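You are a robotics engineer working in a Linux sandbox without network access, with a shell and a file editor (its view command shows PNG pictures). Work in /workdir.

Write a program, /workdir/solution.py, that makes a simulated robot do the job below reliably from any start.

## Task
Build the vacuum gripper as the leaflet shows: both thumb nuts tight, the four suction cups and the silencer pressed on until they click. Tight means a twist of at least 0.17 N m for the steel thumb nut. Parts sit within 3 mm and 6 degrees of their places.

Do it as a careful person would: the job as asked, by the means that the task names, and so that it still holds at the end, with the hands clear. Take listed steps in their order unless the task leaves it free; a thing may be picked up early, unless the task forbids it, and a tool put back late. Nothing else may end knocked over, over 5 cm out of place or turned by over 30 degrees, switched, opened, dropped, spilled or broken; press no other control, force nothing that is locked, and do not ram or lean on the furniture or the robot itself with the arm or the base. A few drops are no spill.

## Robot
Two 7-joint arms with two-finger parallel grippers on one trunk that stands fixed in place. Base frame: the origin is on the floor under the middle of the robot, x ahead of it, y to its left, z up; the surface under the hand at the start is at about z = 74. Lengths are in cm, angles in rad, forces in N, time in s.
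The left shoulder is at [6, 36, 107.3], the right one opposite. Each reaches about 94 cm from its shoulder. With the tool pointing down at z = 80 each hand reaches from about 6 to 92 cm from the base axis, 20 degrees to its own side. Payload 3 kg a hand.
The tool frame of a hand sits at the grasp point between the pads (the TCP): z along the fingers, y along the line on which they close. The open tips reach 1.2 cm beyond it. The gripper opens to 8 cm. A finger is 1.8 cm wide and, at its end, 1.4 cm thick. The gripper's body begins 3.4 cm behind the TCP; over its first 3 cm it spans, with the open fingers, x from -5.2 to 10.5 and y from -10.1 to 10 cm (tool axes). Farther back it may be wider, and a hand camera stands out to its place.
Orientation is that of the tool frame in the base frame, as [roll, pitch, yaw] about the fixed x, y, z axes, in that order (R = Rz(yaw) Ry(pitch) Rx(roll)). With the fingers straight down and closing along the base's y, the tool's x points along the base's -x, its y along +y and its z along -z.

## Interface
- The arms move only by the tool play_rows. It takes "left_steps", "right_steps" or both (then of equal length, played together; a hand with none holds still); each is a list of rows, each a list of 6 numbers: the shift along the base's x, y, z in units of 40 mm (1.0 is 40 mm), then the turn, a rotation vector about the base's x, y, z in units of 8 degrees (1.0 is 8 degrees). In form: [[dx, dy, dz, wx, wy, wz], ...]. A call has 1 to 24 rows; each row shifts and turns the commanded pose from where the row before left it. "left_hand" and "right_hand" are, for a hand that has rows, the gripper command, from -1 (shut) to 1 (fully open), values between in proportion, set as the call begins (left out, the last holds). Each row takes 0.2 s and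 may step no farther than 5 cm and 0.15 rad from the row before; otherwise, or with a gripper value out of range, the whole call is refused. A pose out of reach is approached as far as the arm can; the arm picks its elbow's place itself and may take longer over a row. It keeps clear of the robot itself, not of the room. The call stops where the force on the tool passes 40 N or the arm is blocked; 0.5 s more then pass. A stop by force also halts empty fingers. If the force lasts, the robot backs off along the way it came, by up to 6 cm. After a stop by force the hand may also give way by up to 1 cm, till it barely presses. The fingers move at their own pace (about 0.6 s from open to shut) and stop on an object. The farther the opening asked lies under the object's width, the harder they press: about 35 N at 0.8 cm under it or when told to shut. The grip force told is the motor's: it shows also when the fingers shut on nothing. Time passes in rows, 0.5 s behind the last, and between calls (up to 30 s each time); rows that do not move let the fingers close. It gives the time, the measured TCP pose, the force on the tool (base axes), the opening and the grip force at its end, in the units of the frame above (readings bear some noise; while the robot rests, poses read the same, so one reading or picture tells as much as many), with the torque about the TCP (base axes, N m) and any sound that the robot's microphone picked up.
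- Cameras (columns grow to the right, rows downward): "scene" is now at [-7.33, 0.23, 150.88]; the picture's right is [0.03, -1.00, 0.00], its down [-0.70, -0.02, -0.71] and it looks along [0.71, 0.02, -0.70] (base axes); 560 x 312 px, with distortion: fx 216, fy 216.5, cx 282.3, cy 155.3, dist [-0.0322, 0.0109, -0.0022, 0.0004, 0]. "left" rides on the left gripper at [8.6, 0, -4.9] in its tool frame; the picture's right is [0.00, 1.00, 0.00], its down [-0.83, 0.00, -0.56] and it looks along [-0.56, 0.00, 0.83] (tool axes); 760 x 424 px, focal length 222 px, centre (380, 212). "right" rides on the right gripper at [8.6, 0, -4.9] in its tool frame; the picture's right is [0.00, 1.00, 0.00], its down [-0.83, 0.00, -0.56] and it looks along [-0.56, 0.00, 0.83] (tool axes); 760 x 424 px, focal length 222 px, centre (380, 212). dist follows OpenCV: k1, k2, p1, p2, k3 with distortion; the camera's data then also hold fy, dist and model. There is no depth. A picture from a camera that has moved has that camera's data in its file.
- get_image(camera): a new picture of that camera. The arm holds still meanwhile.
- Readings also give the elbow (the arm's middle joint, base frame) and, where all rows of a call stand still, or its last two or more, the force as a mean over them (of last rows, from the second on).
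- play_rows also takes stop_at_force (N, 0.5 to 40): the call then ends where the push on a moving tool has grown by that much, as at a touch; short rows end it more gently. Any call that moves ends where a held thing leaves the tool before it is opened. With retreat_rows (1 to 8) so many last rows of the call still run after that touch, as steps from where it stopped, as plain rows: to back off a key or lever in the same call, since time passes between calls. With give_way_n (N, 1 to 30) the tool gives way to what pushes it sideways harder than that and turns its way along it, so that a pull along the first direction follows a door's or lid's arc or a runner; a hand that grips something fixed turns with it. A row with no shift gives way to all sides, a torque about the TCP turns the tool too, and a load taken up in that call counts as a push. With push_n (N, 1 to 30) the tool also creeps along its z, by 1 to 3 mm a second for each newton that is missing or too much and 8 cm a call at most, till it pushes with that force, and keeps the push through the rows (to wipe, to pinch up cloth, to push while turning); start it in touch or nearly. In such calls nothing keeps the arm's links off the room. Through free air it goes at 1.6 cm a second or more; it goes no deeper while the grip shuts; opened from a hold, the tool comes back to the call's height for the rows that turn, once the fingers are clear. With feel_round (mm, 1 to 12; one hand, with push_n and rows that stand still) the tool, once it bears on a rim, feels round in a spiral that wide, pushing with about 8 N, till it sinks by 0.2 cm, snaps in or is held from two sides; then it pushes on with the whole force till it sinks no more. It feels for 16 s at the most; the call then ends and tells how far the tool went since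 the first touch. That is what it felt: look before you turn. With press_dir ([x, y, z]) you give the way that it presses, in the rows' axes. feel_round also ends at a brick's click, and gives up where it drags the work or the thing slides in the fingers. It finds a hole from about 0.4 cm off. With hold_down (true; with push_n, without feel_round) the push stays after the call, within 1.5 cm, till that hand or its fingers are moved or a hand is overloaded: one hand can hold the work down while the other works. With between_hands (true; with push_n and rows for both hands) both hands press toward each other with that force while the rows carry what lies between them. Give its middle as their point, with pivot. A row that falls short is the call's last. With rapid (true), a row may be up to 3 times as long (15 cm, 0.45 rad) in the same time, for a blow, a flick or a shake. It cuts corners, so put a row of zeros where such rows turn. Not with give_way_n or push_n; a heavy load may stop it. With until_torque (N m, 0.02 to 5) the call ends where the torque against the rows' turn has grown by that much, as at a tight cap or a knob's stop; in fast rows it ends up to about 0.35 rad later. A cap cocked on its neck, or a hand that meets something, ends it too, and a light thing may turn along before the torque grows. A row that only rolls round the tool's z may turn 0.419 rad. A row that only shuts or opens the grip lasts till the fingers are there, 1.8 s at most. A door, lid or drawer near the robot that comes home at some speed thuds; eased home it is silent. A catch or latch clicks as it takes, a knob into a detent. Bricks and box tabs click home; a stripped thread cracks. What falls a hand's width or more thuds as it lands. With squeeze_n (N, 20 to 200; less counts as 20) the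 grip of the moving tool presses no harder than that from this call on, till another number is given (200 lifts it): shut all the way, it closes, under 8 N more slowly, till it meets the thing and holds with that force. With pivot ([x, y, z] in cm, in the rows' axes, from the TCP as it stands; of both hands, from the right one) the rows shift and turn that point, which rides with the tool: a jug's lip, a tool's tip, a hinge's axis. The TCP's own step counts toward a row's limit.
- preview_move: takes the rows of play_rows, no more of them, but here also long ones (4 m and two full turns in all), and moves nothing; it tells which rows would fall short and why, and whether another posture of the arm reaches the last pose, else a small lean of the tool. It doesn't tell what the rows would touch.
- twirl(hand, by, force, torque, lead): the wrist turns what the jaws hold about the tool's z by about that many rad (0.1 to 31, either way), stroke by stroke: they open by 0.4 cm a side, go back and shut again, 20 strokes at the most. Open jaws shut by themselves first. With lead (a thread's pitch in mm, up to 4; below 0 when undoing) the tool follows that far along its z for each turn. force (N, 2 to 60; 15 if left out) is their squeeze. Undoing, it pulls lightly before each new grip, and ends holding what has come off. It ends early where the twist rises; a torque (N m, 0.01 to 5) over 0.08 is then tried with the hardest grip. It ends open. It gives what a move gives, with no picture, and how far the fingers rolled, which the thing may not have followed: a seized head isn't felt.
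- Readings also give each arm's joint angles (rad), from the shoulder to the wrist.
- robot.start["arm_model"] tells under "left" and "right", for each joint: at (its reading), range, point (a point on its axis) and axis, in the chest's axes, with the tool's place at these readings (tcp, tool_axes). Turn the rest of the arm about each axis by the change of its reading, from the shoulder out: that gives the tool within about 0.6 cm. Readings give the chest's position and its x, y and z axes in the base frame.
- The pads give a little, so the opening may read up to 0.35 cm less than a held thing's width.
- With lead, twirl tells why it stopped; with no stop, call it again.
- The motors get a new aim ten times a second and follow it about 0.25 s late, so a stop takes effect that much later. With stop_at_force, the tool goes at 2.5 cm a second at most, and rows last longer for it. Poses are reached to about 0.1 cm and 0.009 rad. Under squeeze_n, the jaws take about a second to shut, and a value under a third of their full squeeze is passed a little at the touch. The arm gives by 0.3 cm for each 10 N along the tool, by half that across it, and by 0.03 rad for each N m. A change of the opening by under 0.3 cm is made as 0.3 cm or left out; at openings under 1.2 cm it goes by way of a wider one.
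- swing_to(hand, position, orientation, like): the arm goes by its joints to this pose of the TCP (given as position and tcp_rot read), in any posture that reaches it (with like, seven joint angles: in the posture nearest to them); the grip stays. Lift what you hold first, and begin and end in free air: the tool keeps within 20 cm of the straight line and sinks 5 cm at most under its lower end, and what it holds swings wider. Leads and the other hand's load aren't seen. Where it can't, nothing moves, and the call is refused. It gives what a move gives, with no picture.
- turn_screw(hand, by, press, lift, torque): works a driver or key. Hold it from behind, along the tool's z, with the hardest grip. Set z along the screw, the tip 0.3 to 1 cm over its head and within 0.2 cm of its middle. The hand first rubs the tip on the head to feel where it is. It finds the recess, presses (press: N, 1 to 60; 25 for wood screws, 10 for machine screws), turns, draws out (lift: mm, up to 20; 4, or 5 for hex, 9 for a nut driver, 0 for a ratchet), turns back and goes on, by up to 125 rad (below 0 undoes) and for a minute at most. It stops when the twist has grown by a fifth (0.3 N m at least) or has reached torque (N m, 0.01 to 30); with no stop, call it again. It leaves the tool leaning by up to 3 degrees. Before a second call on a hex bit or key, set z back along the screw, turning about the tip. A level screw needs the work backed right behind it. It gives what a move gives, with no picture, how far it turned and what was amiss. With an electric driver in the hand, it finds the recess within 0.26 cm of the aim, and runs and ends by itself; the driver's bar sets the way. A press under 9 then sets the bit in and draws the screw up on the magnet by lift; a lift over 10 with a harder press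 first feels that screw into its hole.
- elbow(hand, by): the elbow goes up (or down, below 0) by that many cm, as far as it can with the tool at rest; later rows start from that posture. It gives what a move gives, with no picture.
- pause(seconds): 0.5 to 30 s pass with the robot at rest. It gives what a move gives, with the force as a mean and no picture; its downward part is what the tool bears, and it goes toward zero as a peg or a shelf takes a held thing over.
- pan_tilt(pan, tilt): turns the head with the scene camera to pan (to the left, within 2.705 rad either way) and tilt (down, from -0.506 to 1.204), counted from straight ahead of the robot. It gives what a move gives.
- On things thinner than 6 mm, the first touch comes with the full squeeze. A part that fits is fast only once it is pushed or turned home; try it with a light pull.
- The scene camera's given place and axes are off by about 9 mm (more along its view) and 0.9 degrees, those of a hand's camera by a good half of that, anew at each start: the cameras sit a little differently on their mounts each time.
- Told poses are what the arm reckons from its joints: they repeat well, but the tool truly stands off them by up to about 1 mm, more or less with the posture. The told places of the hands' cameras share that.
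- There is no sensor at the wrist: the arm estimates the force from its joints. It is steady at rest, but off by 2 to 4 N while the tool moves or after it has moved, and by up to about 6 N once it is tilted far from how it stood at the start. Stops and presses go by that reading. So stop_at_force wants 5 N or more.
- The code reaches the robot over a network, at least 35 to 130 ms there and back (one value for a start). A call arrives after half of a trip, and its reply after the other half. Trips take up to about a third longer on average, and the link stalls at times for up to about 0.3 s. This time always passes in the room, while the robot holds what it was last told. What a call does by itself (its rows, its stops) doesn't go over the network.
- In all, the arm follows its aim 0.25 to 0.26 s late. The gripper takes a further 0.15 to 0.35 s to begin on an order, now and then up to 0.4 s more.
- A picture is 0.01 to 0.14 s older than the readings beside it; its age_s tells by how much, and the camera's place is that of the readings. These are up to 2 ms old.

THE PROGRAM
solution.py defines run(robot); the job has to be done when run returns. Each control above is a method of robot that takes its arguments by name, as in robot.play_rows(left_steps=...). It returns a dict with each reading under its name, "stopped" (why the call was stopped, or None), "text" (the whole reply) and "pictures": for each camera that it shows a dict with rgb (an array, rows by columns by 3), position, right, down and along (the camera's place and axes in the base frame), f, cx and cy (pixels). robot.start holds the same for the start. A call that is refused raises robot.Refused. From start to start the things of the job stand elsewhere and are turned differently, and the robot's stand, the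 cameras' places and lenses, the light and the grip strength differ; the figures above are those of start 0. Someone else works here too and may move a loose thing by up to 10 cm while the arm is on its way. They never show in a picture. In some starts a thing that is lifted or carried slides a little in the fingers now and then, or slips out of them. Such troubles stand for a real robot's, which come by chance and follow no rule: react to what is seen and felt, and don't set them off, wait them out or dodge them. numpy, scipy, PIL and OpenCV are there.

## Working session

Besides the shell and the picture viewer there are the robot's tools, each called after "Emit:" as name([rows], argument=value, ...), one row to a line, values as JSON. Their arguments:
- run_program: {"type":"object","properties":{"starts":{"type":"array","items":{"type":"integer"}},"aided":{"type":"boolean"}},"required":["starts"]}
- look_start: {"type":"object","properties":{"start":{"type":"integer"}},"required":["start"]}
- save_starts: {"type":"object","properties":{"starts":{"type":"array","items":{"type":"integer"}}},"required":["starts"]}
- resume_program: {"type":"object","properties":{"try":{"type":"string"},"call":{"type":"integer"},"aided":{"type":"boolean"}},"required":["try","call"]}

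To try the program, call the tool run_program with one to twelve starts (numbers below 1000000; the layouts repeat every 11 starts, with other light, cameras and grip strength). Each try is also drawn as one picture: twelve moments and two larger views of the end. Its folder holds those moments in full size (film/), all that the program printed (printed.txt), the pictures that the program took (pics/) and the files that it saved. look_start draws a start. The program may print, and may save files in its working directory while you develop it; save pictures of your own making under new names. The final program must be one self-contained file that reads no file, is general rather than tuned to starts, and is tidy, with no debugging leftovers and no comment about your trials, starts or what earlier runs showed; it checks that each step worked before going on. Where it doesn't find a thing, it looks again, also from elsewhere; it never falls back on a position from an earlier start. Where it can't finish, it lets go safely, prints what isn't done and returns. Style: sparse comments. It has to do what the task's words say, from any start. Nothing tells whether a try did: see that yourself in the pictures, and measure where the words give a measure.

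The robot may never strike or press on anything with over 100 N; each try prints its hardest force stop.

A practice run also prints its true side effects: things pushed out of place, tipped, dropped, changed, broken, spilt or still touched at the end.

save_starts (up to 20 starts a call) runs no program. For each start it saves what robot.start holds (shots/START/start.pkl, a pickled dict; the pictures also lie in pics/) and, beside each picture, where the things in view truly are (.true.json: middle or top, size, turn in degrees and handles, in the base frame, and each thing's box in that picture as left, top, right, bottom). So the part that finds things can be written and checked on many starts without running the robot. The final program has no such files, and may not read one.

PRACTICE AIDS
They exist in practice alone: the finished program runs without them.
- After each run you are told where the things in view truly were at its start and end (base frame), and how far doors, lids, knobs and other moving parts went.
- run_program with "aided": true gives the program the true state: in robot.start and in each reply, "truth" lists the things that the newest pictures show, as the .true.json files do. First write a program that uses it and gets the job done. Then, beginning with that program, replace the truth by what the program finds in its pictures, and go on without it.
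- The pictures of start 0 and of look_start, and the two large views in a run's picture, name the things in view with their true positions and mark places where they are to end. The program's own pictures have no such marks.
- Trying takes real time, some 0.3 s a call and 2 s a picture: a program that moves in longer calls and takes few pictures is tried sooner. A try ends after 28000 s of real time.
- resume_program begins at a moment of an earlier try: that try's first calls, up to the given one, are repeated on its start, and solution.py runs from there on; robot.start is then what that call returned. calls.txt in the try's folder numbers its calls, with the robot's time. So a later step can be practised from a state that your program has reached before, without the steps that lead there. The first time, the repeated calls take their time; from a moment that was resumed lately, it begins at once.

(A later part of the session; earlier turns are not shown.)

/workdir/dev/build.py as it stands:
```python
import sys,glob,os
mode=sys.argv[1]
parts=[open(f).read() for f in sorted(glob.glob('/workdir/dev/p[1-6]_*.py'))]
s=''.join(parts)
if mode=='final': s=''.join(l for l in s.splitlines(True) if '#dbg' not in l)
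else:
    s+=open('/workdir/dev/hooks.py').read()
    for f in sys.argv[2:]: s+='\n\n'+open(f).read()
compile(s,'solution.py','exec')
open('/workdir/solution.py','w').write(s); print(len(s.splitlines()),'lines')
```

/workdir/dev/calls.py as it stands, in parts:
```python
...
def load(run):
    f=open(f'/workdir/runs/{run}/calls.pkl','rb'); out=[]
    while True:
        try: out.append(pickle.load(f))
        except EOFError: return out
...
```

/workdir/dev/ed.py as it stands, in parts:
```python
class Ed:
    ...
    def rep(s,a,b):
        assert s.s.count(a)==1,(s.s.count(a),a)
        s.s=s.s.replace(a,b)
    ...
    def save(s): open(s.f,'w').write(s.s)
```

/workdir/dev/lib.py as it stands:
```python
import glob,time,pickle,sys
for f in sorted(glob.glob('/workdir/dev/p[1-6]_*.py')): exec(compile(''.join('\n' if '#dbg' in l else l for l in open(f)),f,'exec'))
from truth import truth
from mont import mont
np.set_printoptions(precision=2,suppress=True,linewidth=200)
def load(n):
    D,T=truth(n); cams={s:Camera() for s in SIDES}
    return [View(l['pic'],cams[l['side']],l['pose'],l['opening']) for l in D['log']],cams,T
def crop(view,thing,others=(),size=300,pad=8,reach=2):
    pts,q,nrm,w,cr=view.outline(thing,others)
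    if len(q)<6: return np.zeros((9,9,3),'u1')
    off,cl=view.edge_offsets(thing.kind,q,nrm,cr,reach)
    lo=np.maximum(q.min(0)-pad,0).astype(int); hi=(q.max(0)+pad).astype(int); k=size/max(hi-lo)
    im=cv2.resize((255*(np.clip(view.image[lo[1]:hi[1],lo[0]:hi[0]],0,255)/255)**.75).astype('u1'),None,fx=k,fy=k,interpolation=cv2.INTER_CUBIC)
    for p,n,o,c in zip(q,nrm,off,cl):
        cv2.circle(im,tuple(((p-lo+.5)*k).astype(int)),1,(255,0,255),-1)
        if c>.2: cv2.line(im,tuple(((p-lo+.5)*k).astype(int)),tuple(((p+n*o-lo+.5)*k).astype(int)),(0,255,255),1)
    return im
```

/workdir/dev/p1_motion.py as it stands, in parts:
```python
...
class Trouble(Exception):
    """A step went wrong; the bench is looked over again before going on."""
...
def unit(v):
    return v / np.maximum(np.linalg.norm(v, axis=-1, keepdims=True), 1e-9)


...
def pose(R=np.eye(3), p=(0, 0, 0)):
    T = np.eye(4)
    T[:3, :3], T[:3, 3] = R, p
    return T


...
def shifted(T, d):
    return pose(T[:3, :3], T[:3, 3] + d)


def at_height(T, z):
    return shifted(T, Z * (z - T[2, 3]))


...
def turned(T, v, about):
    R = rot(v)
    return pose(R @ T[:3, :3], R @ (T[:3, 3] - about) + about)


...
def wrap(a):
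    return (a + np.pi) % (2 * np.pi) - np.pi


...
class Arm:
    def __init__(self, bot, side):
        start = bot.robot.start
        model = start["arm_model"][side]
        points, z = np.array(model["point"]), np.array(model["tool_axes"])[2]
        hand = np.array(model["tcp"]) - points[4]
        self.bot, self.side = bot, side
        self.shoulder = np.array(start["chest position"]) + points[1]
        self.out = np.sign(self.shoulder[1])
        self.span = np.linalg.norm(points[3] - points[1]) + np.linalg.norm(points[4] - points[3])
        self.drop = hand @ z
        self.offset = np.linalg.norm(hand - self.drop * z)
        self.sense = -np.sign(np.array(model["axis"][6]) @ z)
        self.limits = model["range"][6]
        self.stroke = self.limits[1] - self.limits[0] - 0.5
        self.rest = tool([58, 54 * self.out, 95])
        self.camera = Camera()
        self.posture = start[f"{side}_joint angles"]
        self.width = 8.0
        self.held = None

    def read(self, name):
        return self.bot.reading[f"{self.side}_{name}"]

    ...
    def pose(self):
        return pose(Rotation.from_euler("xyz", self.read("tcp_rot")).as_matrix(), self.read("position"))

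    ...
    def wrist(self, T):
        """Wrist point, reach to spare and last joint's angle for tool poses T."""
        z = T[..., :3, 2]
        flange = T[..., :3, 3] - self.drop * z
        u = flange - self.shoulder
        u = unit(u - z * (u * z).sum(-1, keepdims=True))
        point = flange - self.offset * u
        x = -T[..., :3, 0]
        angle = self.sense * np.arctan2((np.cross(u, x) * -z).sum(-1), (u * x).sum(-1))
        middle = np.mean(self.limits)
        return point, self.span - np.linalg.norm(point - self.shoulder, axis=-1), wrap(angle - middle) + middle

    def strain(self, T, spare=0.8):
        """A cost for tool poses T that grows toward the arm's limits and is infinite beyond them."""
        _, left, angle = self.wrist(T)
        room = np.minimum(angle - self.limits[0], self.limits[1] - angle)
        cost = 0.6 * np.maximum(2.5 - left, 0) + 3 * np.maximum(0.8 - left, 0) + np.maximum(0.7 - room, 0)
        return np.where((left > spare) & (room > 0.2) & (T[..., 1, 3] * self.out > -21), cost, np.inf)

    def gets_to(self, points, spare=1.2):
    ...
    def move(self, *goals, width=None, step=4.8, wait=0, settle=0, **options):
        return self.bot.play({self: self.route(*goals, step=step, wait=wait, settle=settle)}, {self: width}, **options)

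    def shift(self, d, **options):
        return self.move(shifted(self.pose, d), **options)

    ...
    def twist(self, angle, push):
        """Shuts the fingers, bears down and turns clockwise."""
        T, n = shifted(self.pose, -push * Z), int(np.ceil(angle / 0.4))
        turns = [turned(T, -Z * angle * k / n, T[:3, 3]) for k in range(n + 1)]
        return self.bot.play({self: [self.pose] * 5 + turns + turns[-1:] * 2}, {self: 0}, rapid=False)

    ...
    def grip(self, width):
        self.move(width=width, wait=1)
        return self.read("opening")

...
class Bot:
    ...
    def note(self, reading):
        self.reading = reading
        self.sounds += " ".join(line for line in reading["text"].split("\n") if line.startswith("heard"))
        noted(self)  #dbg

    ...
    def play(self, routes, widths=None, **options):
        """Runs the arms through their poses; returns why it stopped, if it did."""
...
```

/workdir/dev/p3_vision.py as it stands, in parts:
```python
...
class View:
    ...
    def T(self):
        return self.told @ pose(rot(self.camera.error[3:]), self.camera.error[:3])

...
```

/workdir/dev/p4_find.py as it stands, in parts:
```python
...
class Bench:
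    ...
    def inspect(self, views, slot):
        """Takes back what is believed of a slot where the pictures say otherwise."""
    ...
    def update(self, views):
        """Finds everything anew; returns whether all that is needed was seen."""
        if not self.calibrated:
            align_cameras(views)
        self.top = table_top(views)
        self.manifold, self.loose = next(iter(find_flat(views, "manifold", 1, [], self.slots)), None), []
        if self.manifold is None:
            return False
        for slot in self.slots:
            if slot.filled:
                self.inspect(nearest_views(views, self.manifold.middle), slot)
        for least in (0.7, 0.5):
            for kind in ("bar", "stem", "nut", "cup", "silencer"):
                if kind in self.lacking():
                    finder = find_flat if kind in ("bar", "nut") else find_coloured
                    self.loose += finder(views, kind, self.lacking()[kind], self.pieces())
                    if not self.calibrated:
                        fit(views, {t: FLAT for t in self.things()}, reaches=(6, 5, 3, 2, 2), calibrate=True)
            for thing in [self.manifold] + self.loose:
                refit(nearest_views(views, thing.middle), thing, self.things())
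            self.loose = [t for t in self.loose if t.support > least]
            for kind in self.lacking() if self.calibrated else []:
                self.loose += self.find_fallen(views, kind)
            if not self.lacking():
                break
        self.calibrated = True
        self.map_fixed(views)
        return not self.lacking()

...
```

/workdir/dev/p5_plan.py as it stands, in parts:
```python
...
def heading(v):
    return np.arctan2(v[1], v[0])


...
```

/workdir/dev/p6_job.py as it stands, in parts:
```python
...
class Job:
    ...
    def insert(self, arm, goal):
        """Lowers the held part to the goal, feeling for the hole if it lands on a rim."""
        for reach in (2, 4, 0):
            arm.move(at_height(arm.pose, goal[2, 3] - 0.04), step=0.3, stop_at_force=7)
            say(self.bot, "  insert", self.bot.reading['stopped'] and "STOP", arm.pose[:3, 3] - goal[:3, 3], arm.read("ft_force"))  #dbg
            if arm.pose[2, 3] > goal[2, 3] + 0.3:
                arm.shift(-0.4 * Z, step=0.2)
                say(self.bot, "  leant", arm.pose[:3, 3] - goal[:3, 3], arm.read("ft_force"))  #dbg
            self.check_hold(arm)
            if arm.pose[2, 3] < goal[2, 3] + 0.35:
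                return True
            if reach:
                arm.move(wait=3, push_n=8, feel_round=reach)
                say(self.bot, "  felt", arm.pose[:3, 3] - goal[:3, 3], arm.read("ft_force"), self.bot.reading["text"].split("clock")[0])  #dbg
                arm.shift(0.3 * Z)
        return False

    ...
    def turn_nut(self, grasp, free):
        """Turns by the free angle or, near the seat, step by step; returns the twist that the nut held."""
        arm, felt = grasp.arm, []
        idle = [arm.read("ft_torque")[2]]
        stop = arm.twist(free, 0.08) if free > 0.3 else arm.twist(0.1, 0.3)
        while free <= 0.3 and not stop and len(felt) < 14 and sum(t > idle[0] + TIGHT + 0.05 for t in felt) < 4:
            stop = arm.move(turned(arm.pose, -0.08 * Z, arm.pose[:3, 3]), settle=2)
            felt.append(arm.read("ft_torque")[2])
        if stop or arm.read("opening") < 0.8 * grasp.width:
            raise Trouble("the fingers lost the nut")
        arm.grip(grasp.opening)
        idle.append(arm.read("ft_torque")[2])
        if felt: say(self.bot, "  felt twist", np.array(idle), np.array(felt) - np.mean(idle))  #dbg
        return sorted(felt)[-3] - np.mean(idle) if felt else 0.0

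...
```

```bash
cd /workdir/dev; cat ed.py; python - <<'EOF'
from ed import Ed
e=Ed('p1_motion.py')
e.rep('''        self.span = np.linalg.norm(points[3] - points[1]) + np.linalg.norm(points[4] - points[3])
''','''        self.upper, self.fore = np.linalg.norm(points[3] - points[1]), np.linalg.norm(points[4] - points[3])
''')
e.rep('''        return point, self.span - np.linalg.norm(point - self.shoulder, axis=-1), wrap(angle - middle) + middle
''','''        spare = self.upper + self.fore - np.linalg.norm(point - self.shoulder, axis=-1)
        return point, spare, wrap(angle - middle) + middle

    def bend(self, T):
        """The angle between the forearm and the tool while the elbow is up."""
        line = self.wrist(T)[0] - self.shoulder
        d = np.linalg.norm(line, axis=-1)
        elbow = np.arccos(np.clip((self.fore ** 2 + d ** 2 - self.upper ** 2) / (2 * self.fore * d), -1, 1))
        return np.arccos((unit(line) * T[..., :3, 2]).sum(-1)) - elbow
''')
e.rep('''        room = np.minimum(angle - self.limits[0], self.limits[1] - angle)
        cost = 0.6 * np.maximum(2.5 - left, 0) + 3 * np.maximum(0.8 - left, 0) + np.maximum(0.7 - room, 0)
        return np.where((left > spare) & (room > 0.2) & (T[..., 1, 3] * self.out > -21), cost, np.inf)
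''','''        room, bend = np.minimum(angle - self.limits[0], self.limits[1] - angle), self.bend(T)
        cost = 0.6 * np.maximum(2.5 - left, 0) + 3 * np.maximum(0.8 - left, 0) + np.maximum(0.7 - room, 0)
        possible = (left > spare) & (room > 0.2) & (bend > -0.1) & (T[..., 1, 3] * self.out > -21)
        return np.where(possible, cost + 2 * np.maximum(0.3 - bend, 0), np.inf)
''')
e.save()
e=Ed('p4_find.py')
e.rep('''        for slot in self.slots:
            if slot.filled:
                self.inspect(''','''        clamped = any(slot.kind == "nut" and slot.fast for slot in self.slots)
        for slot in self.slots:
            if slot.filled and not (clamped and slot.kind in ("stem", "bar")):
                self.inspect(''')
e.save()
e=Ed('p6_job.py')
e.rep('''        for reach in (2, 4, 0):
            arm.move(at_height(arm.pose, goal[2, 3] - 0.04), step=0.3, stop_at_force=7)
''','''        reaches = [2, 4]
        for _ in range(6):
            arm.move(at_height(arm.pose, goal[2, 3] - 0.04), step=0.3, stop_at_force=7)
            height = arm.pose[2, 3]
''')
e.rep('''            if arm.pose[2, 3] > goal[2, 3] + 0.3:
                arm.shift(-0.4''','''            if height > goal[2, 3] + 0.3:
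                arm.shift(-0.4''')
e.rep('''            if reach:
                arm.move(wait=3, push_n=8, feel_round=reach)
''','''            if arm.pose[2, 3] > height - 0.25:
                if not reaches:
                    break
                arm.move(wait=3, push_n=8, feel_round=reaches.pop(0))
''')
e.rep('''            raise Trouble("the fingers lost the nut")
        arm.grip(grasp.opening)
''','''            raise Trouble("the fingers lost the nut")
        if felt:
            arm.shift(0.3 * Z)
        arm.grip(grasp.opening)
''')
e.save()
EOF
grep -n "\.span" p*.py mock.py; cat mock.py | head -70
```

```text
class Ed:
    def __init__(s,f): s.f=f; s.s=open(f).read()
    def rep(s,a,b):
        assert s.s.count(a)==1,(s.s.count(a),a)
        s.s=s.s.replace(a,b)
    def span(s,a,b,new):
        i=s.s.index(a); j=s.s.index(b,i+1) if b else len(s.s); s.s=s.s[:i]+new+s.s[j:]
    def save(s): open(s.f,'w').write(s.s)
from plot import *
import lib,copy
class MockJob(Job):
    def __init__(s,n):
        s.bot=fakebot(); s.bench=bench(n); s.plan=Planner(s.bot,s.bench); s.log=[]
    def pick(s,g):
        s.bench.loose.remove(g.thing); g.arm.held=g; s.bench.carried=g.thing
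        tilt=np.arccos(-g.T[2,2]); s.log.append(f"{g.arm.side[0].upper()}:{g.thing.kind[:3]}"+(f"(p{tilt:.2f} sp{g.arm.wrist(g.T)[1]:.1f})" if tilt>.01 else '')+(f"[room{g.room(s.bench.obstacles(g.thing)):.2f}]" if g.room(s.bench.obstacles(g.thing))<.8 else '')+(f"w{g.width}" if not g.thing.upright else ''))
    def set_down(s,arm,setting=None):
        setting=setting or s.plan.spot(arm.held,arm.held.thing.T[:3,:3]); t=arm.held.thing; t.T=setting.T@arm.held.hold; arm.held=s.bench.carried=None; s.bench.loose.append(t); s.log[-1]+=f">{t.middle[:2].round().astype(int).tolist()}"
    def mount(s,arm):
        st,slot=s.plan.seating(arm.held,s.bench.next_slots()); slot.filled=slot.fast=True; r=st.room(s.bench.obstacles()); arm.held=s.bench.carried=None; s.log[-1]+="*"
    def hand_over(s,g):
        A,B=s.plan.meetings(g)[0]; o=s.bot.other(g.arm); n=Grasp(o,B,GRIPS[g.thing.kind][1],thing=g.thing); n.hold=inv(B)@A@g.hold; g.thing.T=np.eye(4); g.arm.held=None; o.held=n; s.log[-1]+=f"~{A[:3,2].round(1)}"
    def haul(s):
        f=s.plan.haul()
        if not f: raise Trouble('no haul')
        g,shift,swept,blocking=f
        if blocking:
            s.log.append(f'(clear {len(blocking)} for {shift[:2]})')
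            if not s.relay(blocking,swept): raise Trouble('cannot clear')
            return
        m=s.bench.manifold; m.T=trail(m,backed(g.T,-PAD)[:3,3],shift,.8)[-1]@m.T; s.log.append(f"HAUL {g.arm.side} {shift[:2]} p{np.arccos(-g.T[2,2]):.2f}"); s.pic()
    def pic(s): s.ims.append(draw(s.bench.pieces(),s.bench.fixed))
if __name__=='__main__':
  for n in map(int,sys.argv[1:]):
    j=MockJob(n); j.ims=[]; t0=time.time()
    try:
        for k in range(60):
            if not j.bench.next_slots(): break
            j.step()
    except Trouble as e: j.log.append('TROUBLE '+str(e))
    print(f'L{n} {k} steps {time.time()-t0:.0f}s:',' '.join(j.log),flush=True)
```

```bash
cd /workdir/dev; export OMP_NUM_THREADS=1; cat nuts.py; (for n in "0 1 2" "3 4 5" "6 7 8" "9 10"; do python mock.py $n & done; wait) 2>&1 | cut -c1-420; python - <<'EOF'
import pickle
v=pickle.load(open('/workdir/runs/020_start0/view055.pkl','rb'))
print(v['state']['truth'][:2] if v['state']['truth'] else None)
EOF
```

```text
import pickle,sys,glob,numpy as np
for run in sys.argv[1:]:
    fs=sorted(glob.glob(f'/workdir/runs/{run}/view*.pkl')); L=[pickle.load(open(f,'rb')) for f in fs]
    for k,l in enumerate(L):
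        if not l['state'] or not l['state']['truth']: continue
        prev=L[k-1]['held']=='nut' and l['held']!='nut'; nxt=l['held']=='nut' and k+1<len(L) and L[k+1]['held']!='nut'
        if prev or nxt or (k>1 and L[k-2]['held']=='nut' and L[k-1]['held']!='nut'):
            t=l['state']['truth']; print(run,k+1,l['side'],l['held'],[ (x['centre'],x['yaw']) for x in t if 'nut' in x['name'] or 'manif' in x['name']], 'hand yaw %.0f'%np.degrees(np.arctan2(-l['pose'][1,0],-l['pose'][0,0])))
L0 18 steps 15s: L:ste* L:ste* L:ste(p0.50 sp0.9)>[62, -12] R:ste* R:ste(p0.72 sp0.1)[room0.78]>[62, -12] L:ste* L:bar* L:bar(p0.22 sp1.0)>[67, 26] L:bar* L:nut* R:nut* R:cup* L:cup* L:cup* R:cup>[64, -14] L:cup* L:silw0.56~[ 0.  -0.7 -0.7]*
L6 20 steps 16s: L:ste* L:ste* R:ste* L:ste* L:bar* L:bar[room0.65]* R:nut* L:nut(p0.50 sp0.9)>[67, -9] L:nut* L:cup* R:cupw2.4>[67, -9] L:cupw1.5~[ 0.  -0.6 -0.8]>[67, -9] L:cup* L:cup(p0.35 sp1.8)>[67, -9] R:cup* L:cup(p0.50 sp2.6)>[67, -9] L:cup* L:silw0.56~[ 0.  -0.7 -0.7]*
L9 20 steps 33s: (clear 3 for [-10  -2]) R:bar>[69, 8] (clear 2 for [-10  -2]) R:nut>[62, -25] (clear 1 for [-10  -2]) R:cup>[69, -44] HAUL right [-10  -2] p0.20 R:ste* R:ste* R:ste* L:ste(p0.20 sp2.5)>[62, 17] R:ste* R:bar* R:bar* R:nut* R:nut* R:cup* R:cup* R:cup* R:cup(p0.20 sp1.6)>[72, 3] R:cup* R:silw0.56~[ 0.   0.7 -0.7]*
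L3 20 steps 33s: (clear 1 for [-8  0]) R:bar>[69, -34] HAUL right [-8  0] p0.00 R:ste* L:ste* L:ste(p0.72 sp0.0)[room0.78]>[62, -16] L:ste* R:ste(p0.35 sp2.5)>[62, -16] L:ste* L:bar* R:bar* R:nut* R:nut(p0.35 sp2.4)>[62, -16] L:nut* R:cup* R:cup* R:cup* R:cup(p0.72 sp0.8)>[62, -15] L:cup* R:silw0.56~[ 0.   0.7 -0.7]*
L1 19 steps 25s: HAUL left [-6  2] p0.00 L:ste* L:ste* R:ste* L:ste(p0.20 sp2.6)>[68, -9] L:ste* L:bar* L:bar* L:nut* R:nut(p0.50 sp2.7)>[68, -9] L:nut* R:cup* L:cup* L:cup[room0.58]* R:cup>[68, -9] L:cup* L:sil(p0.20 sp1.0)w3.3>[68, -9] R:silw0.56~[ 0.   0.7 -0.7]*
L4 16 steps 17s: R:ste* R:ste* L:ste* R:ste(p0.35 sp2.4)>[76, -12] R:ste* L:bar* R:bar* R:nut* R:nut* R:cup* R:cup* R:cup* R:cup* R:sil(p0.35 sp2.4)w1.5>[62, 14] R:silw0.56~[ 0.   0.7 -0.7]*
L7 23 steps 36s: (clear 2 for [-8  0]) R:ste>[61, -17] (clear 1 for [-8  0]) L:ste>[76, 34] HAUL left [-8  0] p0.00 L:ste* L:ste* L:ste* L:ste* L:bar* L:bar(p0.20 sp1.9)>[72, 25] L:bar* R:nut* L:nut* R:cup* R:cup>[62, -3] L:cup* R:cup>[62, -3] L:cup* R:cup(p0.62 sp2.2)[room0.79]w2.4>[62, -3] L:cupw1.5~[ 0. -1. -0.]>[62, -3] L:cup* L:silw0.56~[ 0.  -0.7 -0.7]*
L10 20 steps 20s: HAUL left [-2  0] p0.00 L:nut(p0.62 sp1.2)>[69, -8] L:ste* L:ste* L:ste* L:ste* L:bar* L:bar* L:nut* L:nut* L:cup* R:cup>[63, 6] L:cup* R:cup>[63, 6] L:cup* L:cup(p0.62 sp1.7)[room0.58]>[63, 6] L:cup* R:silw1.5>[62, 15] R:silw0.56~[ 0.   0.7 -0.7]*
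L5 18 steps 13s: R:ste* R:ste* R:ste(p0.50 sp2.4)>[64, -9] R:ste* L:ste(p0.20 sp4.9)>[64, -9] R:ste* R:bar* R:bar* R:nut[room0.45]* R:nut* R:cup* R:cup* R:cup* R:cup(p0.35 sp1.3)>[71, -4] R:cup* R:silw1.5>[71, -4] L:silw0.56~[ 0.  -0.7 -0.7]*
L8 19 steps 12s: L:ste* R:ste* L:ste* L:ste* L:bar* L:bar* R:nut* R:nut* R:cup* L:cup* R:cupw2.4>[64, 15] L:cup[room0.71]w1.5~[ 0.  -0.6 -0.8]>[64, 15] L:cup* L:cup(p0.20 sp2.5)>[64, 15] L:cup* L:sil(p0.50 sp2.6)w3.3>[64, 15] R:silw0.56~[ 0.   0.7 -0.7]*
L2 20 steps 30s: (clear 4 for [-18   4]) L:bar[room0.60]>[82, 26] (clear 3 for [-18   4]) R:ste>[69, -30] (clear 2 for [-18   4]) L:ste>[70, 26] (clear 1 for [-18   4]) L:silw1.5>[75, 31] HAUL right [-18   4] p0.50 R:ste* R:ste* L:ste* L:ste* L:bar* L:bar* R:nut* R:nut* R:cup* R:cup* R:cup* R:cup(p0.35 sp2.8)>[62, 16] R:cup* L:silw0.56~[ 0.  -0.7 -0.7]*
[{'name': 'gripper manifold', 'centre': [73.4, 6.5, 76.2], 'size': [16.0, 9.0, 4.4], 'yaw': -95.0, 'tilt': 0, 'foot_top_z': [74.0, 78.4]}, {'name': 'brass cup stem', 'centre': [76.1, 3.5, 77.1], 'size': [1.6, 1.6, 4.3], 'yaw': 77.0, 'tilt': 0, 'foot_top_z': [75.0, 79.3]}]
```

```bash
cd /workdir/dev; cat > x_nut.py <<'EOF'
def _truth(self, arm, tag):
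    r = self.bot.robot.get_image(camera=arm.side); self.bot.calls += 1
    p = arm.pose[:3, 3]
    nuts = [t for t in r["truth"] if "nut" in t["name"]]
    man = [t for t in r["truth"] if "manifold" in t["name"]]
    nut = min(nuts, key=lambda t: np.linalg.norm(np.array(t["centre"]) - p)) if nuts else None
    print(tag, "hand %.1f" % np.degrees(heading(-arm.pose[:, 0])), "nut", nut and nut["yaw"], "man", man and man[0]["yaw"],
          "Tz", arm.read("ft_torque")[2], "Fz", arm.read("ft_force")[2], "o", arm.read("opening"), "z %.2f" % p[2], file=open("nut.txt", "a"))


_turn = Job.turn_nut
NUTS = []


def _turn_nut(self, grasp, free):
    arm = grasp.arm
    if free > 0.3:
        return _turn(self, grasp, free)
    NUTS.append(1)
    T0 = arm.pose
    c = T0[:3, 3]
    _truth(self, arm, f"nut{len(NUTS)} before")
    if len(NUTS) == 1:
        arm.twist(0.02, 0.2)
        for k in range(16):
            arm.move(turned(arm.pose, -0.045 * Z, arm.pose[:3, 3]), settle=2)
            _truth(self, arm, f"fine{k}")
        arm.shift(0.2 * Z)
        arm.grip(grasp.opening)
    else:
        _turn(self, grasp, free)
    _truth(self, arm, "open")
    plans = [("slow", 0.1, 0.0, 0.1)] * 2 + [("fast", 0.4, 0.0, 0.1)] * 2 + [("low", 0.1, -0.12, 0.0)] * 2
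    for k, (name, row, dz, push) in enumerate(plans):
        start = turned(shifted(T0, dz * Z), Z * (-0.13 * k), c)
        arm.move(start, settle=1)
        T, n = shifted(arm.pose, -push * Z), int(round(0.8 / row))
        turns = [turned(T, -Z * 0.8 * j / n, T[:3, 3]) for j in range(n + 1)]
        self.bot.play({arm: [arm.pose] * 6 + turns + turns[-1:] * 2}, {arm: 0})
        held = arm.read("ft_torque")[2]
        if push: arm.shift(push * Z)
        arm.grip(grasp.opening)
        _truth(self, arm, f"{name} held {held}")
    if len(NUTS) == 2:
        arm.move(T0, settle=1)
        r = self.bot.robot.twirl(hand=arm.side, by=1.0, force=60, torque=0.3, lead=1.0)
        self.bot.note(r); arm.width = None
        print("twirl", r["text"].split("clock")[0], file=open("nut.txt", "a"))
        arm.grip(grasp.opening)
        _truth(self, arm, "twirled")
    return 1.0


Job.turn_nut = _turn_nut
EOF
python build.py dev x_nut.py; grep -rn "twirl" /workdir/dev/*.py /workdir/exp* 2>/dev/null | head
```

```text
1660 lines
/workdir/dev/x_nut.py:46:        r = self.bot.robot.twirl(hand=arm.side, by=1.0, force=60, torque=0.3, lead=1.0)
/workdir/dev/x_nut.py:48:        print("twirl", r["text"].split("clock")[0], file=open("nut.txt", "a"))
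/workdir/dev/x_nut.py:50:        _truth(self, arm, "twirled")
```

Emit:
run_program(starts=[1,3,5,8], aided=true)

```text
start 1: the program ran to its end; ended at 1091 s after 606 calls; force stops 0; side effects: none; picture: runs/021_start1/film.png
truly, at the start (base frame, cm): gripper manifold middle [80.4, 6.4, 76.2], turned -95.0 degrees; brass cup stem middle [86.9, 39.6, 76.1], turned 48.0 degrees; brass cup stem middle [64.8, 12.3, 76.1], turned 97.0 degrees; brass cup stem middle [73.5, 20.8, 76.1], turned 49.0 degrees; brass cup stem middle [62.5, 17.1, 76.1], turned 173.0 degrees; clamp bar middle [59.8, 41.7, 74.5], turned -91.0 degrees; clamp bar middle [65.1, 37.7, 74.5], turned -78.0 degrees; suction cup middle [67.5, 16.3, 75.1], turned 42.0 degrees; suction cup middle [64.7, -18.1, 75.1], turned -76.0 degrees; suction cup middle [65.8, 3.1, 75.1], turned -166.0 degrees; suction cup middle [60.5, -5.2, 75.1], turned -22.0 degrees; steel thumb nut middle [69.5, 28.0, 74.7], turned -128.0 degrees; steel thumb nut middle [89.3, -20.3, 74.7], turned 95.0 degrees; silencer cartridge middle [86.9, 21.0, 74.7], turned -175.0 degrees; silencer block middle [67.0, -2.0, 74.9], turned -90.0 degrees; cup board middle [80.5, -9.0, 74.7], turned -90.0 degrees
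truly, at the end (base frame, cm): gripper manifold middle [68.7, 9.1, 76.2], turned 36.0 degrees; brass cup stem middle [72.6, 8.5, 77.1], turned 136.0 degrees; brass cup stem middle [65.2, 3.0, 77.1], turned -102.0 degrees; brass cup stem middle [69.2, 13.1, 77.1], turned -63.0 degrees; clamp bar middle [69.0, 5.8, 76.3], turned -144.0 degrees; clamp bar middle [65.5, 10.4, 76.3], turned 37.0 degrees; suction cup middle [72.6, 8.5, 79.5], turned 172.0 degrees; suction cup middle [61.8, 7.6, 79.5], turned 12.0 degrees; suction cup middle [65.2, 3.0, 79.5], turned -110.0 degrees; suction cup middle [69.2, 13.1, 79.5], turned -48.0 degrees; steel thumb nut middle [68.9, 5.7, 77.5], turned -128.0 degrees; steel thumb nut middle [65.5, 10.4, 77.5], turned -16.0 degrees; silencer cartridge middle [73.8, 12.9, 76.3], turned -55.0 degrees; stem block middle [82.0, 31.0, 74.7], turned -90.0 degrees
Looking again: the stem slipped out of the fingers
Looking again: the stem slipped out of the fingers
Looking again: the manifold has shifted
Looking again: the manifold has shifted

start 3: the program ran to its end; ended at 1141 s after 619 calls; force stops 0; side effects: none; picture: runs/021_start3/film.png
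truly, at the start (base frame, cm): gripper manifold middle [73.0, 0.2, 76.2], turned -4.0 degrees; brass cup stem middle [90.2, 5.9, 76.1], turned 20.0 degrees; brass cup stem middle [68.8, -13.9, 76.1], turned 17.0 degrees; brass cup stem middle [74.4, 17.3, 76.1], turned 9.0 degrees; brass cup stem middle [85.1, -9.9, 76.1], turned -63.0 degrees; clamp bar middle [61.8, 15.3, 74.5], turned -49.0 degrees; clamp bar middle [59.2, 0.9, 74.5], turned 83.0 degrees; suction cup middle [64.7, -9.9, 75.1], turned -159.0 degrees; suction cup middle [66.0, -27.6, 75.1], turned -160.0 degrees; suction cup middle [80.2, -10.2, 75.1], turned -174.0 degrees; suction cup middle [89.9, -8.7, 75.1], turned 54.0 degrees; steel thumb nut middle [86.3, -37.7, 74.7], turned 17.0 degrees; steel thumb nut middle [74.1, -15.5, 74.7], turned 176.0 degrees; silencer cartridge middle [79.4, -14.8, 74.7], turned 12.0 degrees; silencer block middle [67.0, -22.0, 74.9], turned -90.0 degrees; cup board middle [80.5, -29.0, 74.7], turned -90.0 degrees
truly, at the end (base frame, cm): gripper manifold middle [67.6, -2.9, 76.2], turned 131.0 degrees; brass cup stem middle [74.0, -5.8, 77.1], turned -170.0 degrees; brass cup stem middle [67.9, 1.1, 77.1], turned 176.0 degrees; brass cup stem middle [63.5, -2.7, 77.1], turned 149.0 degrees; brass cup stem middle [69.6, -9.6, 77.1], turned 83.0 degrees; clamp bar middle [66.6, -6.2, 76.3], turned 131.0 degrees; clamp bar middle [70.9, -2.3, 76.3], turned -49.0 degrees; suction cup middle [67.9, 1.1, 79.5], turned -173.0 degrees; suction cup middle [74.0, -5.8, 79.5], turned -117.0 degrees; suction cup middle [63.5, -2.7, 79.5], turned -141.0 degrees; suction cup middle [69.6, -9.6, 79.5], turned -4.0 degrees; steel thumb nut middle [66.6, -6.2, 77.5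], turned -86.0 degrees; steel thumb nut middle [71.0, -2.3, 77.5], turned -89.0 degrees; silencer cartridge middle [63.4, 1.9, 76.3], turned -154.0 degrees; silencer block middle [67.0, -22.0, 74.9], turned -90.0 degrees; cup board middle [80.5, -29.0, 74.7], turned -90.0 degrees
Looking again: the manifold has shifted
Looking again: the manifold has shifted
Looking again: the cup slipped out of the fingers

start 5: the program ran to its end; ended at 1058 s after 592 calls; force stops 0; side effects: none; picture: runs/021_start5/film.png
truly, at the start (base frame, cm): gripper manifold middle [79.2, -20.9, 76.2], turned -66.0 degrees; brass cup stem middle [82.0, 15.7, 76.1], turned 48.0 degrees; brass cup stem middle [68.0, -26.5, 76.1], turned 103.0 degrees; brass cup stem middle [90.2, -24.1, 76.1], turned -97.0 degrees; brass cup stem middle [61.3, -11.8, 76.1], turned -1.0 degrees; clamp bar middle [61.0, -0.9, 74.5], turned 169.0 degrees; clamp bar middle [63.2, 13.9, 74.5], turned 22.0 degrees; suction cup middle [85.3, -7.1, 75.1], turned -120.0 degrees; suction cup middle [68.3, -21.2, 75.1], turned -118.0 degrees; suction cup middle [68.3, -14.9, 75.1], turned -155.0 degrees; suction cup middle [70.4, -45.6, 75.1], turned -106.0 degrees; steel thumb nut middle [89.5, -39.4, 74.7], turned -17.0 degrees; steel thumb nut middle [79.1, -6.9, 74.7], turned -46.0 degrees; silencer cartridge middle [63.5, -17.2, 74.7], turned -90.0 degrees; silencer block middle [67.0, -32.0, 74.9], turned -90.0 degrees; cup board middle [80.5, -39.0, 74.7], turned -90.0 degrees
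truly, at the end (base frame, cm): gripper manifold middle [73.5, -15.8, 76.2], turned 1.0 degrees; brass cup stem middle [76.3, -12.8, 77.1], turned 91.0 degrees; brass cup stem middle [67.2, -18.8, 77.1], turned 172.0 degrees; brass cup stem middle [67.0, -13.0, 77.1], turned -48.0 degrees; brass cup stem middle [76.3, -18.6, 77.1], turned 56.0 degrees; clamp bar middle [71.8, -18.7, 76.3], turned -178.0 degrees; clamp bar middle [71.7, -13.0, 76.3], turned 2.0 degrees; suction cup middle [76.3, -12.8, 79.5], turned -170.0 degrees; suction cup middle [67.0, -13.0, 79.5], turned -153.0 degrees; suction cup middle [76.3, -18.6, 79.5], turned -15.0 degrees; suction cup middle [67.2, -18.8, 79.5], turned -85.0 degrees; steel thumb nut middle [71.8, -18.7, 77.5], turned 76.0 degrees; steel thumb nut middle [71.7, -12.9, 77.5], turned -13.0 degrees; silencer cartridge middle [79.9, -15.7, 76.3], turned -163.0 degrees; silencer block middle [67.0, -32.0, 74.9], turned -90.0 degrees; cup board middle [80.5, -39.0, 74.7], turned -90.0 degrees
Looking again: the manifold has shifted
Looking again: the nut slipped out of the fingers
Looking again: the manifold has shifted

start 8: the program ran to its end; ended at 973 s after 527 calls; force stops 0; side effects: none; picture: runs/021_start8/film.png
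truly, at the start (base frame, cm): gripper manifold middle [69.9, 1.0, 76.2], turned 9.0 degrees; brass cup stem middle [61.4, 13.1, 76.1], turned 52.0 degrees; brass cup stem middle [57.3, 6.2, 76.1], turned 138.0 degrees; brass cup stem middle [78.3, 11.3, 76.1], turned 83.0 degrees; brass cup stem middle [70.8, 25.9, 76.1], turned -37.0 degrees; clamp bar middle [63.3, 25.1, 74.5], turned 109.0 degrees; clamp bar middle [84.7, 33.6, 74.5], turned 143.0 degrees; suction cup middle [82.9, 12.2, 75.1], turned 8.0 degrees; suction cup middle [66.0, -30.6, 75.1], turned 27.0 degrees; suction cup middle [68.7, -22.1, 75.0], turned -83.0 degrees; suction cup middle [71.2, 11.4, 75.1], turned 114.0 degrees; steel thumb nut middle [78.9, -11.5, 74.7], turned -108.0 degrees; steel thumb nut middle [65.7, -22.4, 74.7], turned -1.0 degrees; silencer cartridge middle [86.7, 10.5, 74.7], turned 2.0 degrees; silencer block middle [67.0, -12.0, 74.9], turned -90.0 degrees; stem block middle [82.0, 21.0, 74.7], turned -90.0 degrees
truly, at the end (base frame, cm): gripper manifold middle [71.8, 6.3, 76.2], turned 151.0 degrees; brass cup stem middle [70.8, 10.2, 77.1], turned -180.0 degrees; brass cup stem middle [76.0, 0.7, 77.1], turned -82.0 degrees; brass cup stem middle [78.8, 5.7, 77.1], turned -152.0 degrees; brass cup stem middle [67.9, 5.1, 77.1], turned 96.0 degrees; clamp bar middle [74.7, 8.0, 76.3], turned 151.0 degrees; clamp bar middle [72.0, 2.9, 76.3], turned -29.0 degrees; suction cup middle [78.8, 5.7, 79.5], turned -2.0 degrees; suction cup middle [67.9, 5.1, 79.5], turned 49.0 degrees; suction cup middle [76.0, 0.7, 79.5], turned 18.0 degrees; suction cup middle [70.8, 10.2, 79.5], turned 18.0 degrees; steel thumb nut middle [74.8, 8.0, 77.5], turned -41.0 degrees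; steel thumb nut middle [72.0, 2.9, 77.5], turned 126.0 degrees; silencer cartridge middle [66.2, 9.4, 76.3], turned 155.0 degrees; cup board middle [76.3, -22.0, 74.7], turned -90.0 degrees
Looking again: the manifold has shifted
Looking again: the manifold has shifted
```

```bash
cd /workdir/runs; for s in 1 3 5 8; do echo "== $s"; awk '{print}' 021_start$s/nut.txt | python3 -c "
import sys,re
for l in sys.stdin:
    m=re.search(r'(.*) hand (\S+) nut (\S+) man (\S+) Tz (\S+) Fz (\S+) o (\S+) z (\S+)',l)
    if not m: print(l.strip()[:250]); continue
    t,h,n,ma,tz,fz,o,z=m.groups()
    try: rel=(float(n)-float(ma))%360
    except: rel=None
    if 'before' in t: r0=rel
    d=None if rel is None else round((r0-rel+180)%360-180)
    print(f'{t:18s} h{h} man {ma} adv {d} Tz {tz} Fz {fz} o {o} z {z}')
"; done
```

```text
== 1
nut1 before        h-130.0 man -92.0 adv 0 Tz -0.38 Fz 1.0 o 3.4 z 78.31
fine0              h-133.8 man -92.0 adv 4 Tz -0.27 Fz 6.2 o 2.38 z 78.31
fine1              h-136.2 man -92.0 adv 7 Tz -0.25 Fz 4.3 o 2.38 z 78.31
fine2              h-138.6 man -92.0 adv 9 Tz -0.24 Fz 4.7 o 2.38 z 78.31
fine3              h-141.1 man -92.0 adv 12 Tz -0.12 Fz 3.2 o 2.38 z 78.31
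fine4              h-143.8 man -92.0 adv 14 Tz -0.16 Fz 5.4 o 2.38 z 78.31
fine5              h-146.5 man -92.0 adv 17 Tz -0.24 Fz 5.3 o 2.38 z 78.31
fine6              h-148.8 man -92.0 adv 19 Tz -0.15 Fz 4.5 o 2.38 z 78.31
fine7              h-151.5 man -93.0 adv 20 Tz -0.17 Fz 4.4 o 2.38 z 78.28
fine8              h-153.9 man -93.0 adv 22 Tz 0.01 Fz 4.4 o 2.38 z 78.28
fine9              h-156.6 man -93.0 adv 22 Tz -0.02 Fz 6.3 o 2.41 z 78.29
fine10             h-159.4 man -93.0 adv 22 Tz -0.07 Fz 5.8 o 2.41 z 78.29
fine11             h-161.7 man -93.0 adv 22 Tz -0.15 Fz 6.5 o 2.41 z 78.29
fine12             h-164.2 man -93.0 adv 22 Tz -0.09 Fz 5.1 o 2.41 z 78.29
fine13             h-167.0 man -93.0 adv 22 Tz -0.23 Fz 5.2 o 2.38 z 78.29
fine14             h-169.4 man -93.0 adv 22 Tz -0.26 Fz 5.4 o 2.38 z 78.28
fine15             h-172.4 man -93.0 adv 22 Tz -0.1 Fz 4.3 o 2.35 z 78.29
open               h-172.6 man -93.0 adv 22 Tz -0.2 Fz -0.3 o 3.37 z 78.28
slow held 0.05     h-175.9 man -119.0 adv 24 Tz -0.14 Fz 1.4 o 3.37 z 78.36
slow held 0.14     h177.0 man -123.0 adv 28 Tz -0.17 Fz 0.1 o 3.37 z 78.24
fast held 0.08     h169.3 man -158.0 adv 29 Tz -0.12 Fz 0.5 o 3.37 z 78.32
fast held -0.07    h161.6 man 165.0 adv 30 Tz -0.26 Fz -0.6 o 3.37 z 78.30
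low held -0.06     h154.5 man 127.0 adv 30 Tz -0.29 Fz 1.2 o 3.37 z 78.20
low held 0.1       h147.3 man 89.0 adv 30 Tz -0.18 Fz 0.1 o 3.37 z 78.21
nut2 before        h18.8 man 90.0 adv 0 Tz -0.1 Fz -2.2 o 3.37 z 78.37
open               h-51.0 man 90.0 adv 42 Tz -0.14 Fz -1.8 o 3.4 z 78.34
slow held 0.01     h-27.2 man 87.0 adv 43 Tz -0.1 Fz -1.8 o 3.37 z 78.32
slow held 0.0      h-34.4 man 85.0 adv 43 Tz -0.11 Fz -0.4 o 3.37 z 78.36
fast held -0.07    h-41.7 man 65.0 adv 45 Tz -0.11 Fz -1.0 o 3.4 z 78.42
fast held -0.05    h-49.3 man 59.0 adv 45 Tz -0.22 Fz -1.2 o 3.4 z 78.42
low held 0.07      h-56.9 man 41.0 adv 45 Tz -0.12 Fz -2.1 o 3.37 z 78.23
low held 0.05      h-64.4 man 34.0 adv 46 Tz -0.18 Fz -0.9 o 3.37 z 78.22
twirl
twirled            h-2.0 man 35.0 adv 49 Tz -0.19 Fz 0.0 o 3.37 z 78.42
== 3
nut1 before        h11.8 man -21.0 adv 0 Tz -0.06 Fz 0.5 o 3.38 z 78.29
fine0              h8.3 man -21.0 adv 3 Tz -0.12 Fz 3.2 o 2.38 z 78.27
fine1              h5.8 man -21.0 adv 6 Tz -0.05 Fz 2.4 o 2.38 z 78.27
fine2              h3.2 man -21.0 adv 8 Tz 0.06 Fz 4.1 o 2.38 z 78.27
fine3              h0.6 man -21.0 adv 11 Tz 0.07 Fz 5.8 o 2.38 z 78.27
fine4              h-1.8 man -21.0 adv 13 Tz -0.05 Fz 4.7 o 2.38 z 78.27
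fine5              h-4.5 man -21.0 adv 16 Tz -0.02 Fz 5.7 o 2.38 z 78.26
fine6              h-6.9 man -21.0 adv 18 Tz 0.09 Fz 3.6 o 2.38 z 78.26
fine7              h-9.7 man -21.0 adv 21 Tz 0.2 Fz 7.2 o 2.38 z 78.26
fine8              h-12.1 man -21.0 adv 23 Tz 0.27 Fz 6.0 o 2.38 z 78.26
fine9              h-14.8 man -21.0 adv 26 Tz 0.09 Fz 5.8 o 2.4 z 78.26
fine10             h-17.2 man -21.0 adv 27 Tz 0.19 Fz 5.5 o 2.4 z 78.26
fine11             h-19.6 man -21.0 adv 28 Tz 0.28 Fz 3.4 o 2.4 z 78.25
fine12             h-22.7 man -21.0 adv 28 Tz 0.19 Fz 1.4 o 2.4 z 78.24
fine13             h-25.0 man -21.0 adv 28 Tz 0.05 Fz 4.0 o 2.4 z 78.24
fine14             h-27.4 man -21.0 adv 28 Tz 0.07 Fz 4.6 o 2.4 z 78.23
fine15             h-30.3 man -21.0 adv 28 Tz 0.07 Fz 3.3 o 2.4 z 78.23
open               h-30.5 man -21.0 adv 28 Tz -0.03 Fz 0.0 o 3.4 z 78.12
slow held 0.12     h-34.3 man -36.0 adv 33 Tz -0.11 Fz 0.8 o 3.38 z 78.50
slow held 0.2      h-41.0 man -36.0 adv 34 Tz -0.01 Fz 0.3 o 3.4 z 78.21
fast held 0.0      h-48.9 man -52.0 adv 34 Tz -0.07 Fz -0.8 o 3.35 z 78.31
fast held -0.03    h-56.6 man -74.0 adv 35 Tz -0.12 Fz 0.5 o 3.4 z 78.32
low held 0.07      h-63.7 man -95.0 adv 35 Tz -0.11 Fz 0.0 o 3.35 z 78.18
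low held 0.05      h-71.4 man -133.0 adv 36 Tz -0.04 Fz -0.7 o 3.38 z 78.13
nut2 before        h7.4 man -133.0 adv 0 Tz -0.04 Fz 0.2 o 3.4 z 78.24
open               h-62.6 man -133.0 adv 46 Tz -0.07 Fz 0.8 o 3.35 z 78.22
slow held 0.18     h-38.3 man -135.0 adv 49 Tz 0.04 Fz -0.3 o 3.35 z 78.28
slow held 0.12     h-45.6 man -135.0 adv 50 Tz -0.2 Fz 0.8 o 3.4 z 78.21
fast held 0.05     h-53.7 man -178.0 adv 49 Tz -0.01 Fz -0.1 o 3.38 z 78.23
fast held 0.09     h-60.4 man 174.0 adv 50 Tz -0.13 Fz 0.2 o 3.35 z 78.25
low held 0.08      h-68.2 man 174.0 adv 51 Tz -0.11 Fz 0.3 o 3.4 z 78.11
low held 0.27      h-75.8 man 130.0 adv 51 Tz -0.14 Fz 0.0 o 3.38 z 78.15
twirl
twirled            h5.6 man 131.0 adv 51 Tz 0.01 Fz 0.3 o 3.4 z 78.26
== 5
nut1 before        h-5.4 man -67.0 adv 0 Tz -0.09 Fz -0.5 o 3.38 z 78.20
fine0              h-8.8 man -67.0 adv 4 Tz -0.16 Fz 3.9 o 2.38 z 78.23
fine1              h-11.4 man -67.0 adv 7 Tz -0.3 Fz 3.7 o 2.38 z 78.23
fine2              h-14.1 man -67.0 adv 9 Tz -0.2 Fz 2.9 o 2.38 z 78.23
fine3              h-16.5 man -67.0 adv 12 Tz 0.02 Fz 3.4 o 2.38 z 78.23
fine4              h-19.0 man -67.0 adv 14 Tz -0.13 Fz 2.9 o 2.38 z 78.23
fine5              h-21.8 man -67.0 adv 17 Tz -0.04 Fz 5.0 o 2.38 z 78.23
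fine6              h-24.1 man -67.0 adv 19 Tz 0.03 Fz 2.5 o 2.38 z 78.23
fine7              h-26.4 man -67.0 adv 22 Tz 0.05 Fz 3.5 o 2.38 z 78.23
fine8              h-29.2 man -67.0 adv 24 Tz 0.07 Fz 4.4 o 2.38 z 78.23
fine9              h-31.8 man -67.0 adv 27 Tz 0.13 Fz 4.1 o 2.38 z 78.23
fine10             h-34.4 man -68.0 adv 27 Tz -0.1 Fz 3.2 o 2.38 z 78.22
fine11             h-37.0 man -68.0 adv 27 Tz 0.22 Fz 4.3 o 2.38 z 78.22
fine12             h-39.6 man -68.0 adv 28 Tz -0.08 Fz 5.9 o 2.38 z 78.22
fine13             h-42.2 man -68.0 adv 28 Tz 0.03 Fz 3.6 o 2.38 z 78.22
fine14             h-45.0 man -68.0 adv 28 Tz -0.16 Fz 4.8 o 2.38 z 78.22
fine15             h-47.6 man -68.0 adv 28 Tz -0.28 Fz 3.5 o 2.38 z 78.22
open               h-47.6 man -68.0 adv 28 Tz -0.14 Fz -0.2 o 3.35 z 78.23
slow held -0.05    h-51.4 man -68.0 adv 37 Tz -0.16 Fz 0.0 o 3.38 z 78.20
slow held -0.42    h-58.8 man -68.0 adv 38 Tz -0.16 Fz -0.2 o 3.35 z 78.27
fast held -0.16    h-66.1 man -68.0 adv 40 Tz -0.19 Fz 0.0 o 3.46 z 78.10
fast held 0.06     h-73.4 man -75.0 adv 40 Tz -0.12 Fz -0.6 o 3.46 z 78.20
low held 0.09      h-81.4 man -109.0 adv 41 Tz -0.06 Fz -0.4 o 3.35 z 78.13
low held 0.14      h-88.2 man -147.0 adv 40 Tz -0.17 Fz -0.4 o 3.35 z 78.16
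nut2 before        h-3.9 man -151.0 adv 0 Tz -0.18 Fz -0.3 o 3.38 z 78.26
open               h-55.5 man -151.0 adv 27 Tz 0.03 Fz 0.4 o 3.46 z 78.19
slow held -0.19    h-49.8 man -151.0 adv 33 Tz -0.27 Fz -1.0 o 3.38 z 78.28
slow held -0.13    h-57.2 man -174.0 adv 34 Tz -0.28 Fz -1.1 o 3.35 z 78.33
fast held 0.04     h-64.4 man 149.0 adv 34 Tz -0.18 Fz -0.2 o 3.35 z 78.21
fast held 0.34     h-72.5 man 111.0 adv 34 Tz 0.04 Fz 0.0 o 3.35 z 78.22
low held 0.11      h-79.2 man 73.0 adv 35 Tz -0.1 Fz 0.0 o 3.46 z 78.22
low held 0.03      h-87.0 man 35.0 adv 35 Tz -0.13 Fz -1.2 o 3.35 z 78.08
twirl
twirled            h-61.2 man 2.0 adv 35 Tz -0.08 Fz 0.2 o 3.35 z 78.30
== 8
nut1 before        h9.8 man 8.0 adv 0 Tz 0.09 Fz 0.0 o 3.39 z 78.37
fine0              h6.2 man 8.0 adv 4 Tz 0.07 Fz 2.9 o 2.37 z 78.37
fine1              h3.7 man 8.0 adv 7 Tz 0.0 Fz 2.4 o 2.37 z 78.37
fine2              h1.3 man 8.0 adv 9 Tz 0.19 Fz 3.8 o 2.37 z 78.37
fine3              h-1.3 man 8.0 adv 12 Tz 0.06 Fz 4.7 o 2.37 z 78.36
fine4              h-3.7 man 8.0 adv 14 Tz 0.2 Fz 2.9 o 2.37 z 78.36
fine5              h-6.4 man 8.0 adv 17 Tz 0.08 Fz 3.3 o 2.37 z 78.36
fine6              h-9.0 man 8.0 adv 20 Tz 0.15 Fz 2.6 o 2.37 z 78.36
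fine7              h-11.4 man 8.0 adv 22 Tz 0.09 Fz 4.2 o 2.37 z 78.36
fine8              h-13.9 man 8.0 adv 24 Tz 0.15 Fz 5.6 o 2.37 z 78.36
fine9              h-16.6 man 8.0 adv 27 Tz 0.24 Fz 7.8 o 2.37 z 78.35
fine10             h-19.3 man 8.0 adv 28 Tz 0.26 Fz 6.8 o 2.37 z 78.35
fine11             h-21.8 man 8.0 adv 29 Tz 0.33 Fz 1.9 o 2.4 z 78.34
fine12             h-24.2 man 8.0 adv 29 Tz 0.39 Fz 0.6 o 2.4 z 78.34
fine13             h-27.2 man 8.0 adv 29 Tz 0.31 Fz 2.8 o 2.4 z 78.33
fine14             h-29.4 man 8.0 adv 29 Tz 0.18 Fz 4.8 o 2.4 z 78.33
fine15             h-32.2 man 8.0 adv 29 Tz 0.25 Fz 3.6 o 2.4 z 78.32
open               h-32.6 man 8.0 adv 29 Tz 0.11 Fz -0.7 o 3.39 z 78.29
slow held 0.3      h-36.0 man 8.0 adv 35 Tz 0.03 Fz -1.7 o 3.39 z 78.48
slow held 0.05     h-43.3 man 8.0 adv 35 Tz -0.08 Fz -0.2 o 3.36 z 78.24
fast held 0.33     h-51.2 man 6.0 adv 37 Tz 0.13 Fz -0.9 o 3.45 z 78.41
fast held 0.24     h-58.0 man 2.0 adv 37 Tz 0.04 Fz -0.8 o 3.36 z 78.32
low held 0.35      h-66.1 man -6.0 adv 37 Tz 0.09 Fz -1.0 o 3.45 z 78.32
low held 0.14      h-73.4 man -42.0 adv 38 Tz 0.0 Fz 0.4 o 3.45 z 78.27
nut2 before        h11.6 man -41.0 adv 0 Tz -0.03 Fz -0.3 o 3.36 z 78.29
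open               h-30.3 man -42.0 adv 33 Tz -0.1 Fz 0.7 o 3.39 z 78.36
slow held 0.05     h-34.5 man -66.0 adv 35 Tz 0.06 Fz 0.5 o 3.39 z 78.20
slow held -0.01    h-41.7 man -66.0 adv 34 Tz -0.07 Fz -2.8 o 3.36 z 78.38
fast held 0.12     h-49.3 man -96.0 adv 36 Tz -0.03 Fz -1.9 o 3.36 z 78.26
fast held 0.35     h-56.4 man -133.0 adv 35 Tz 0.01 Fz -1.8 o 3.36 z 78.26
low held 0.17      h-63.9 man -170.0 adv 36 Tz -0.04 Fz -0.7 o 3.36 z 78.25
low held 0.09      h-71.4 man 151.0 adv 36 Tz -0.02 Fz -0.2 o 3.36 z 78.09
twirl
twirled            h9.9 man 151.0 adv 37 Tz 0.08 Fz -2.1 o 3.39 z 78.29
```

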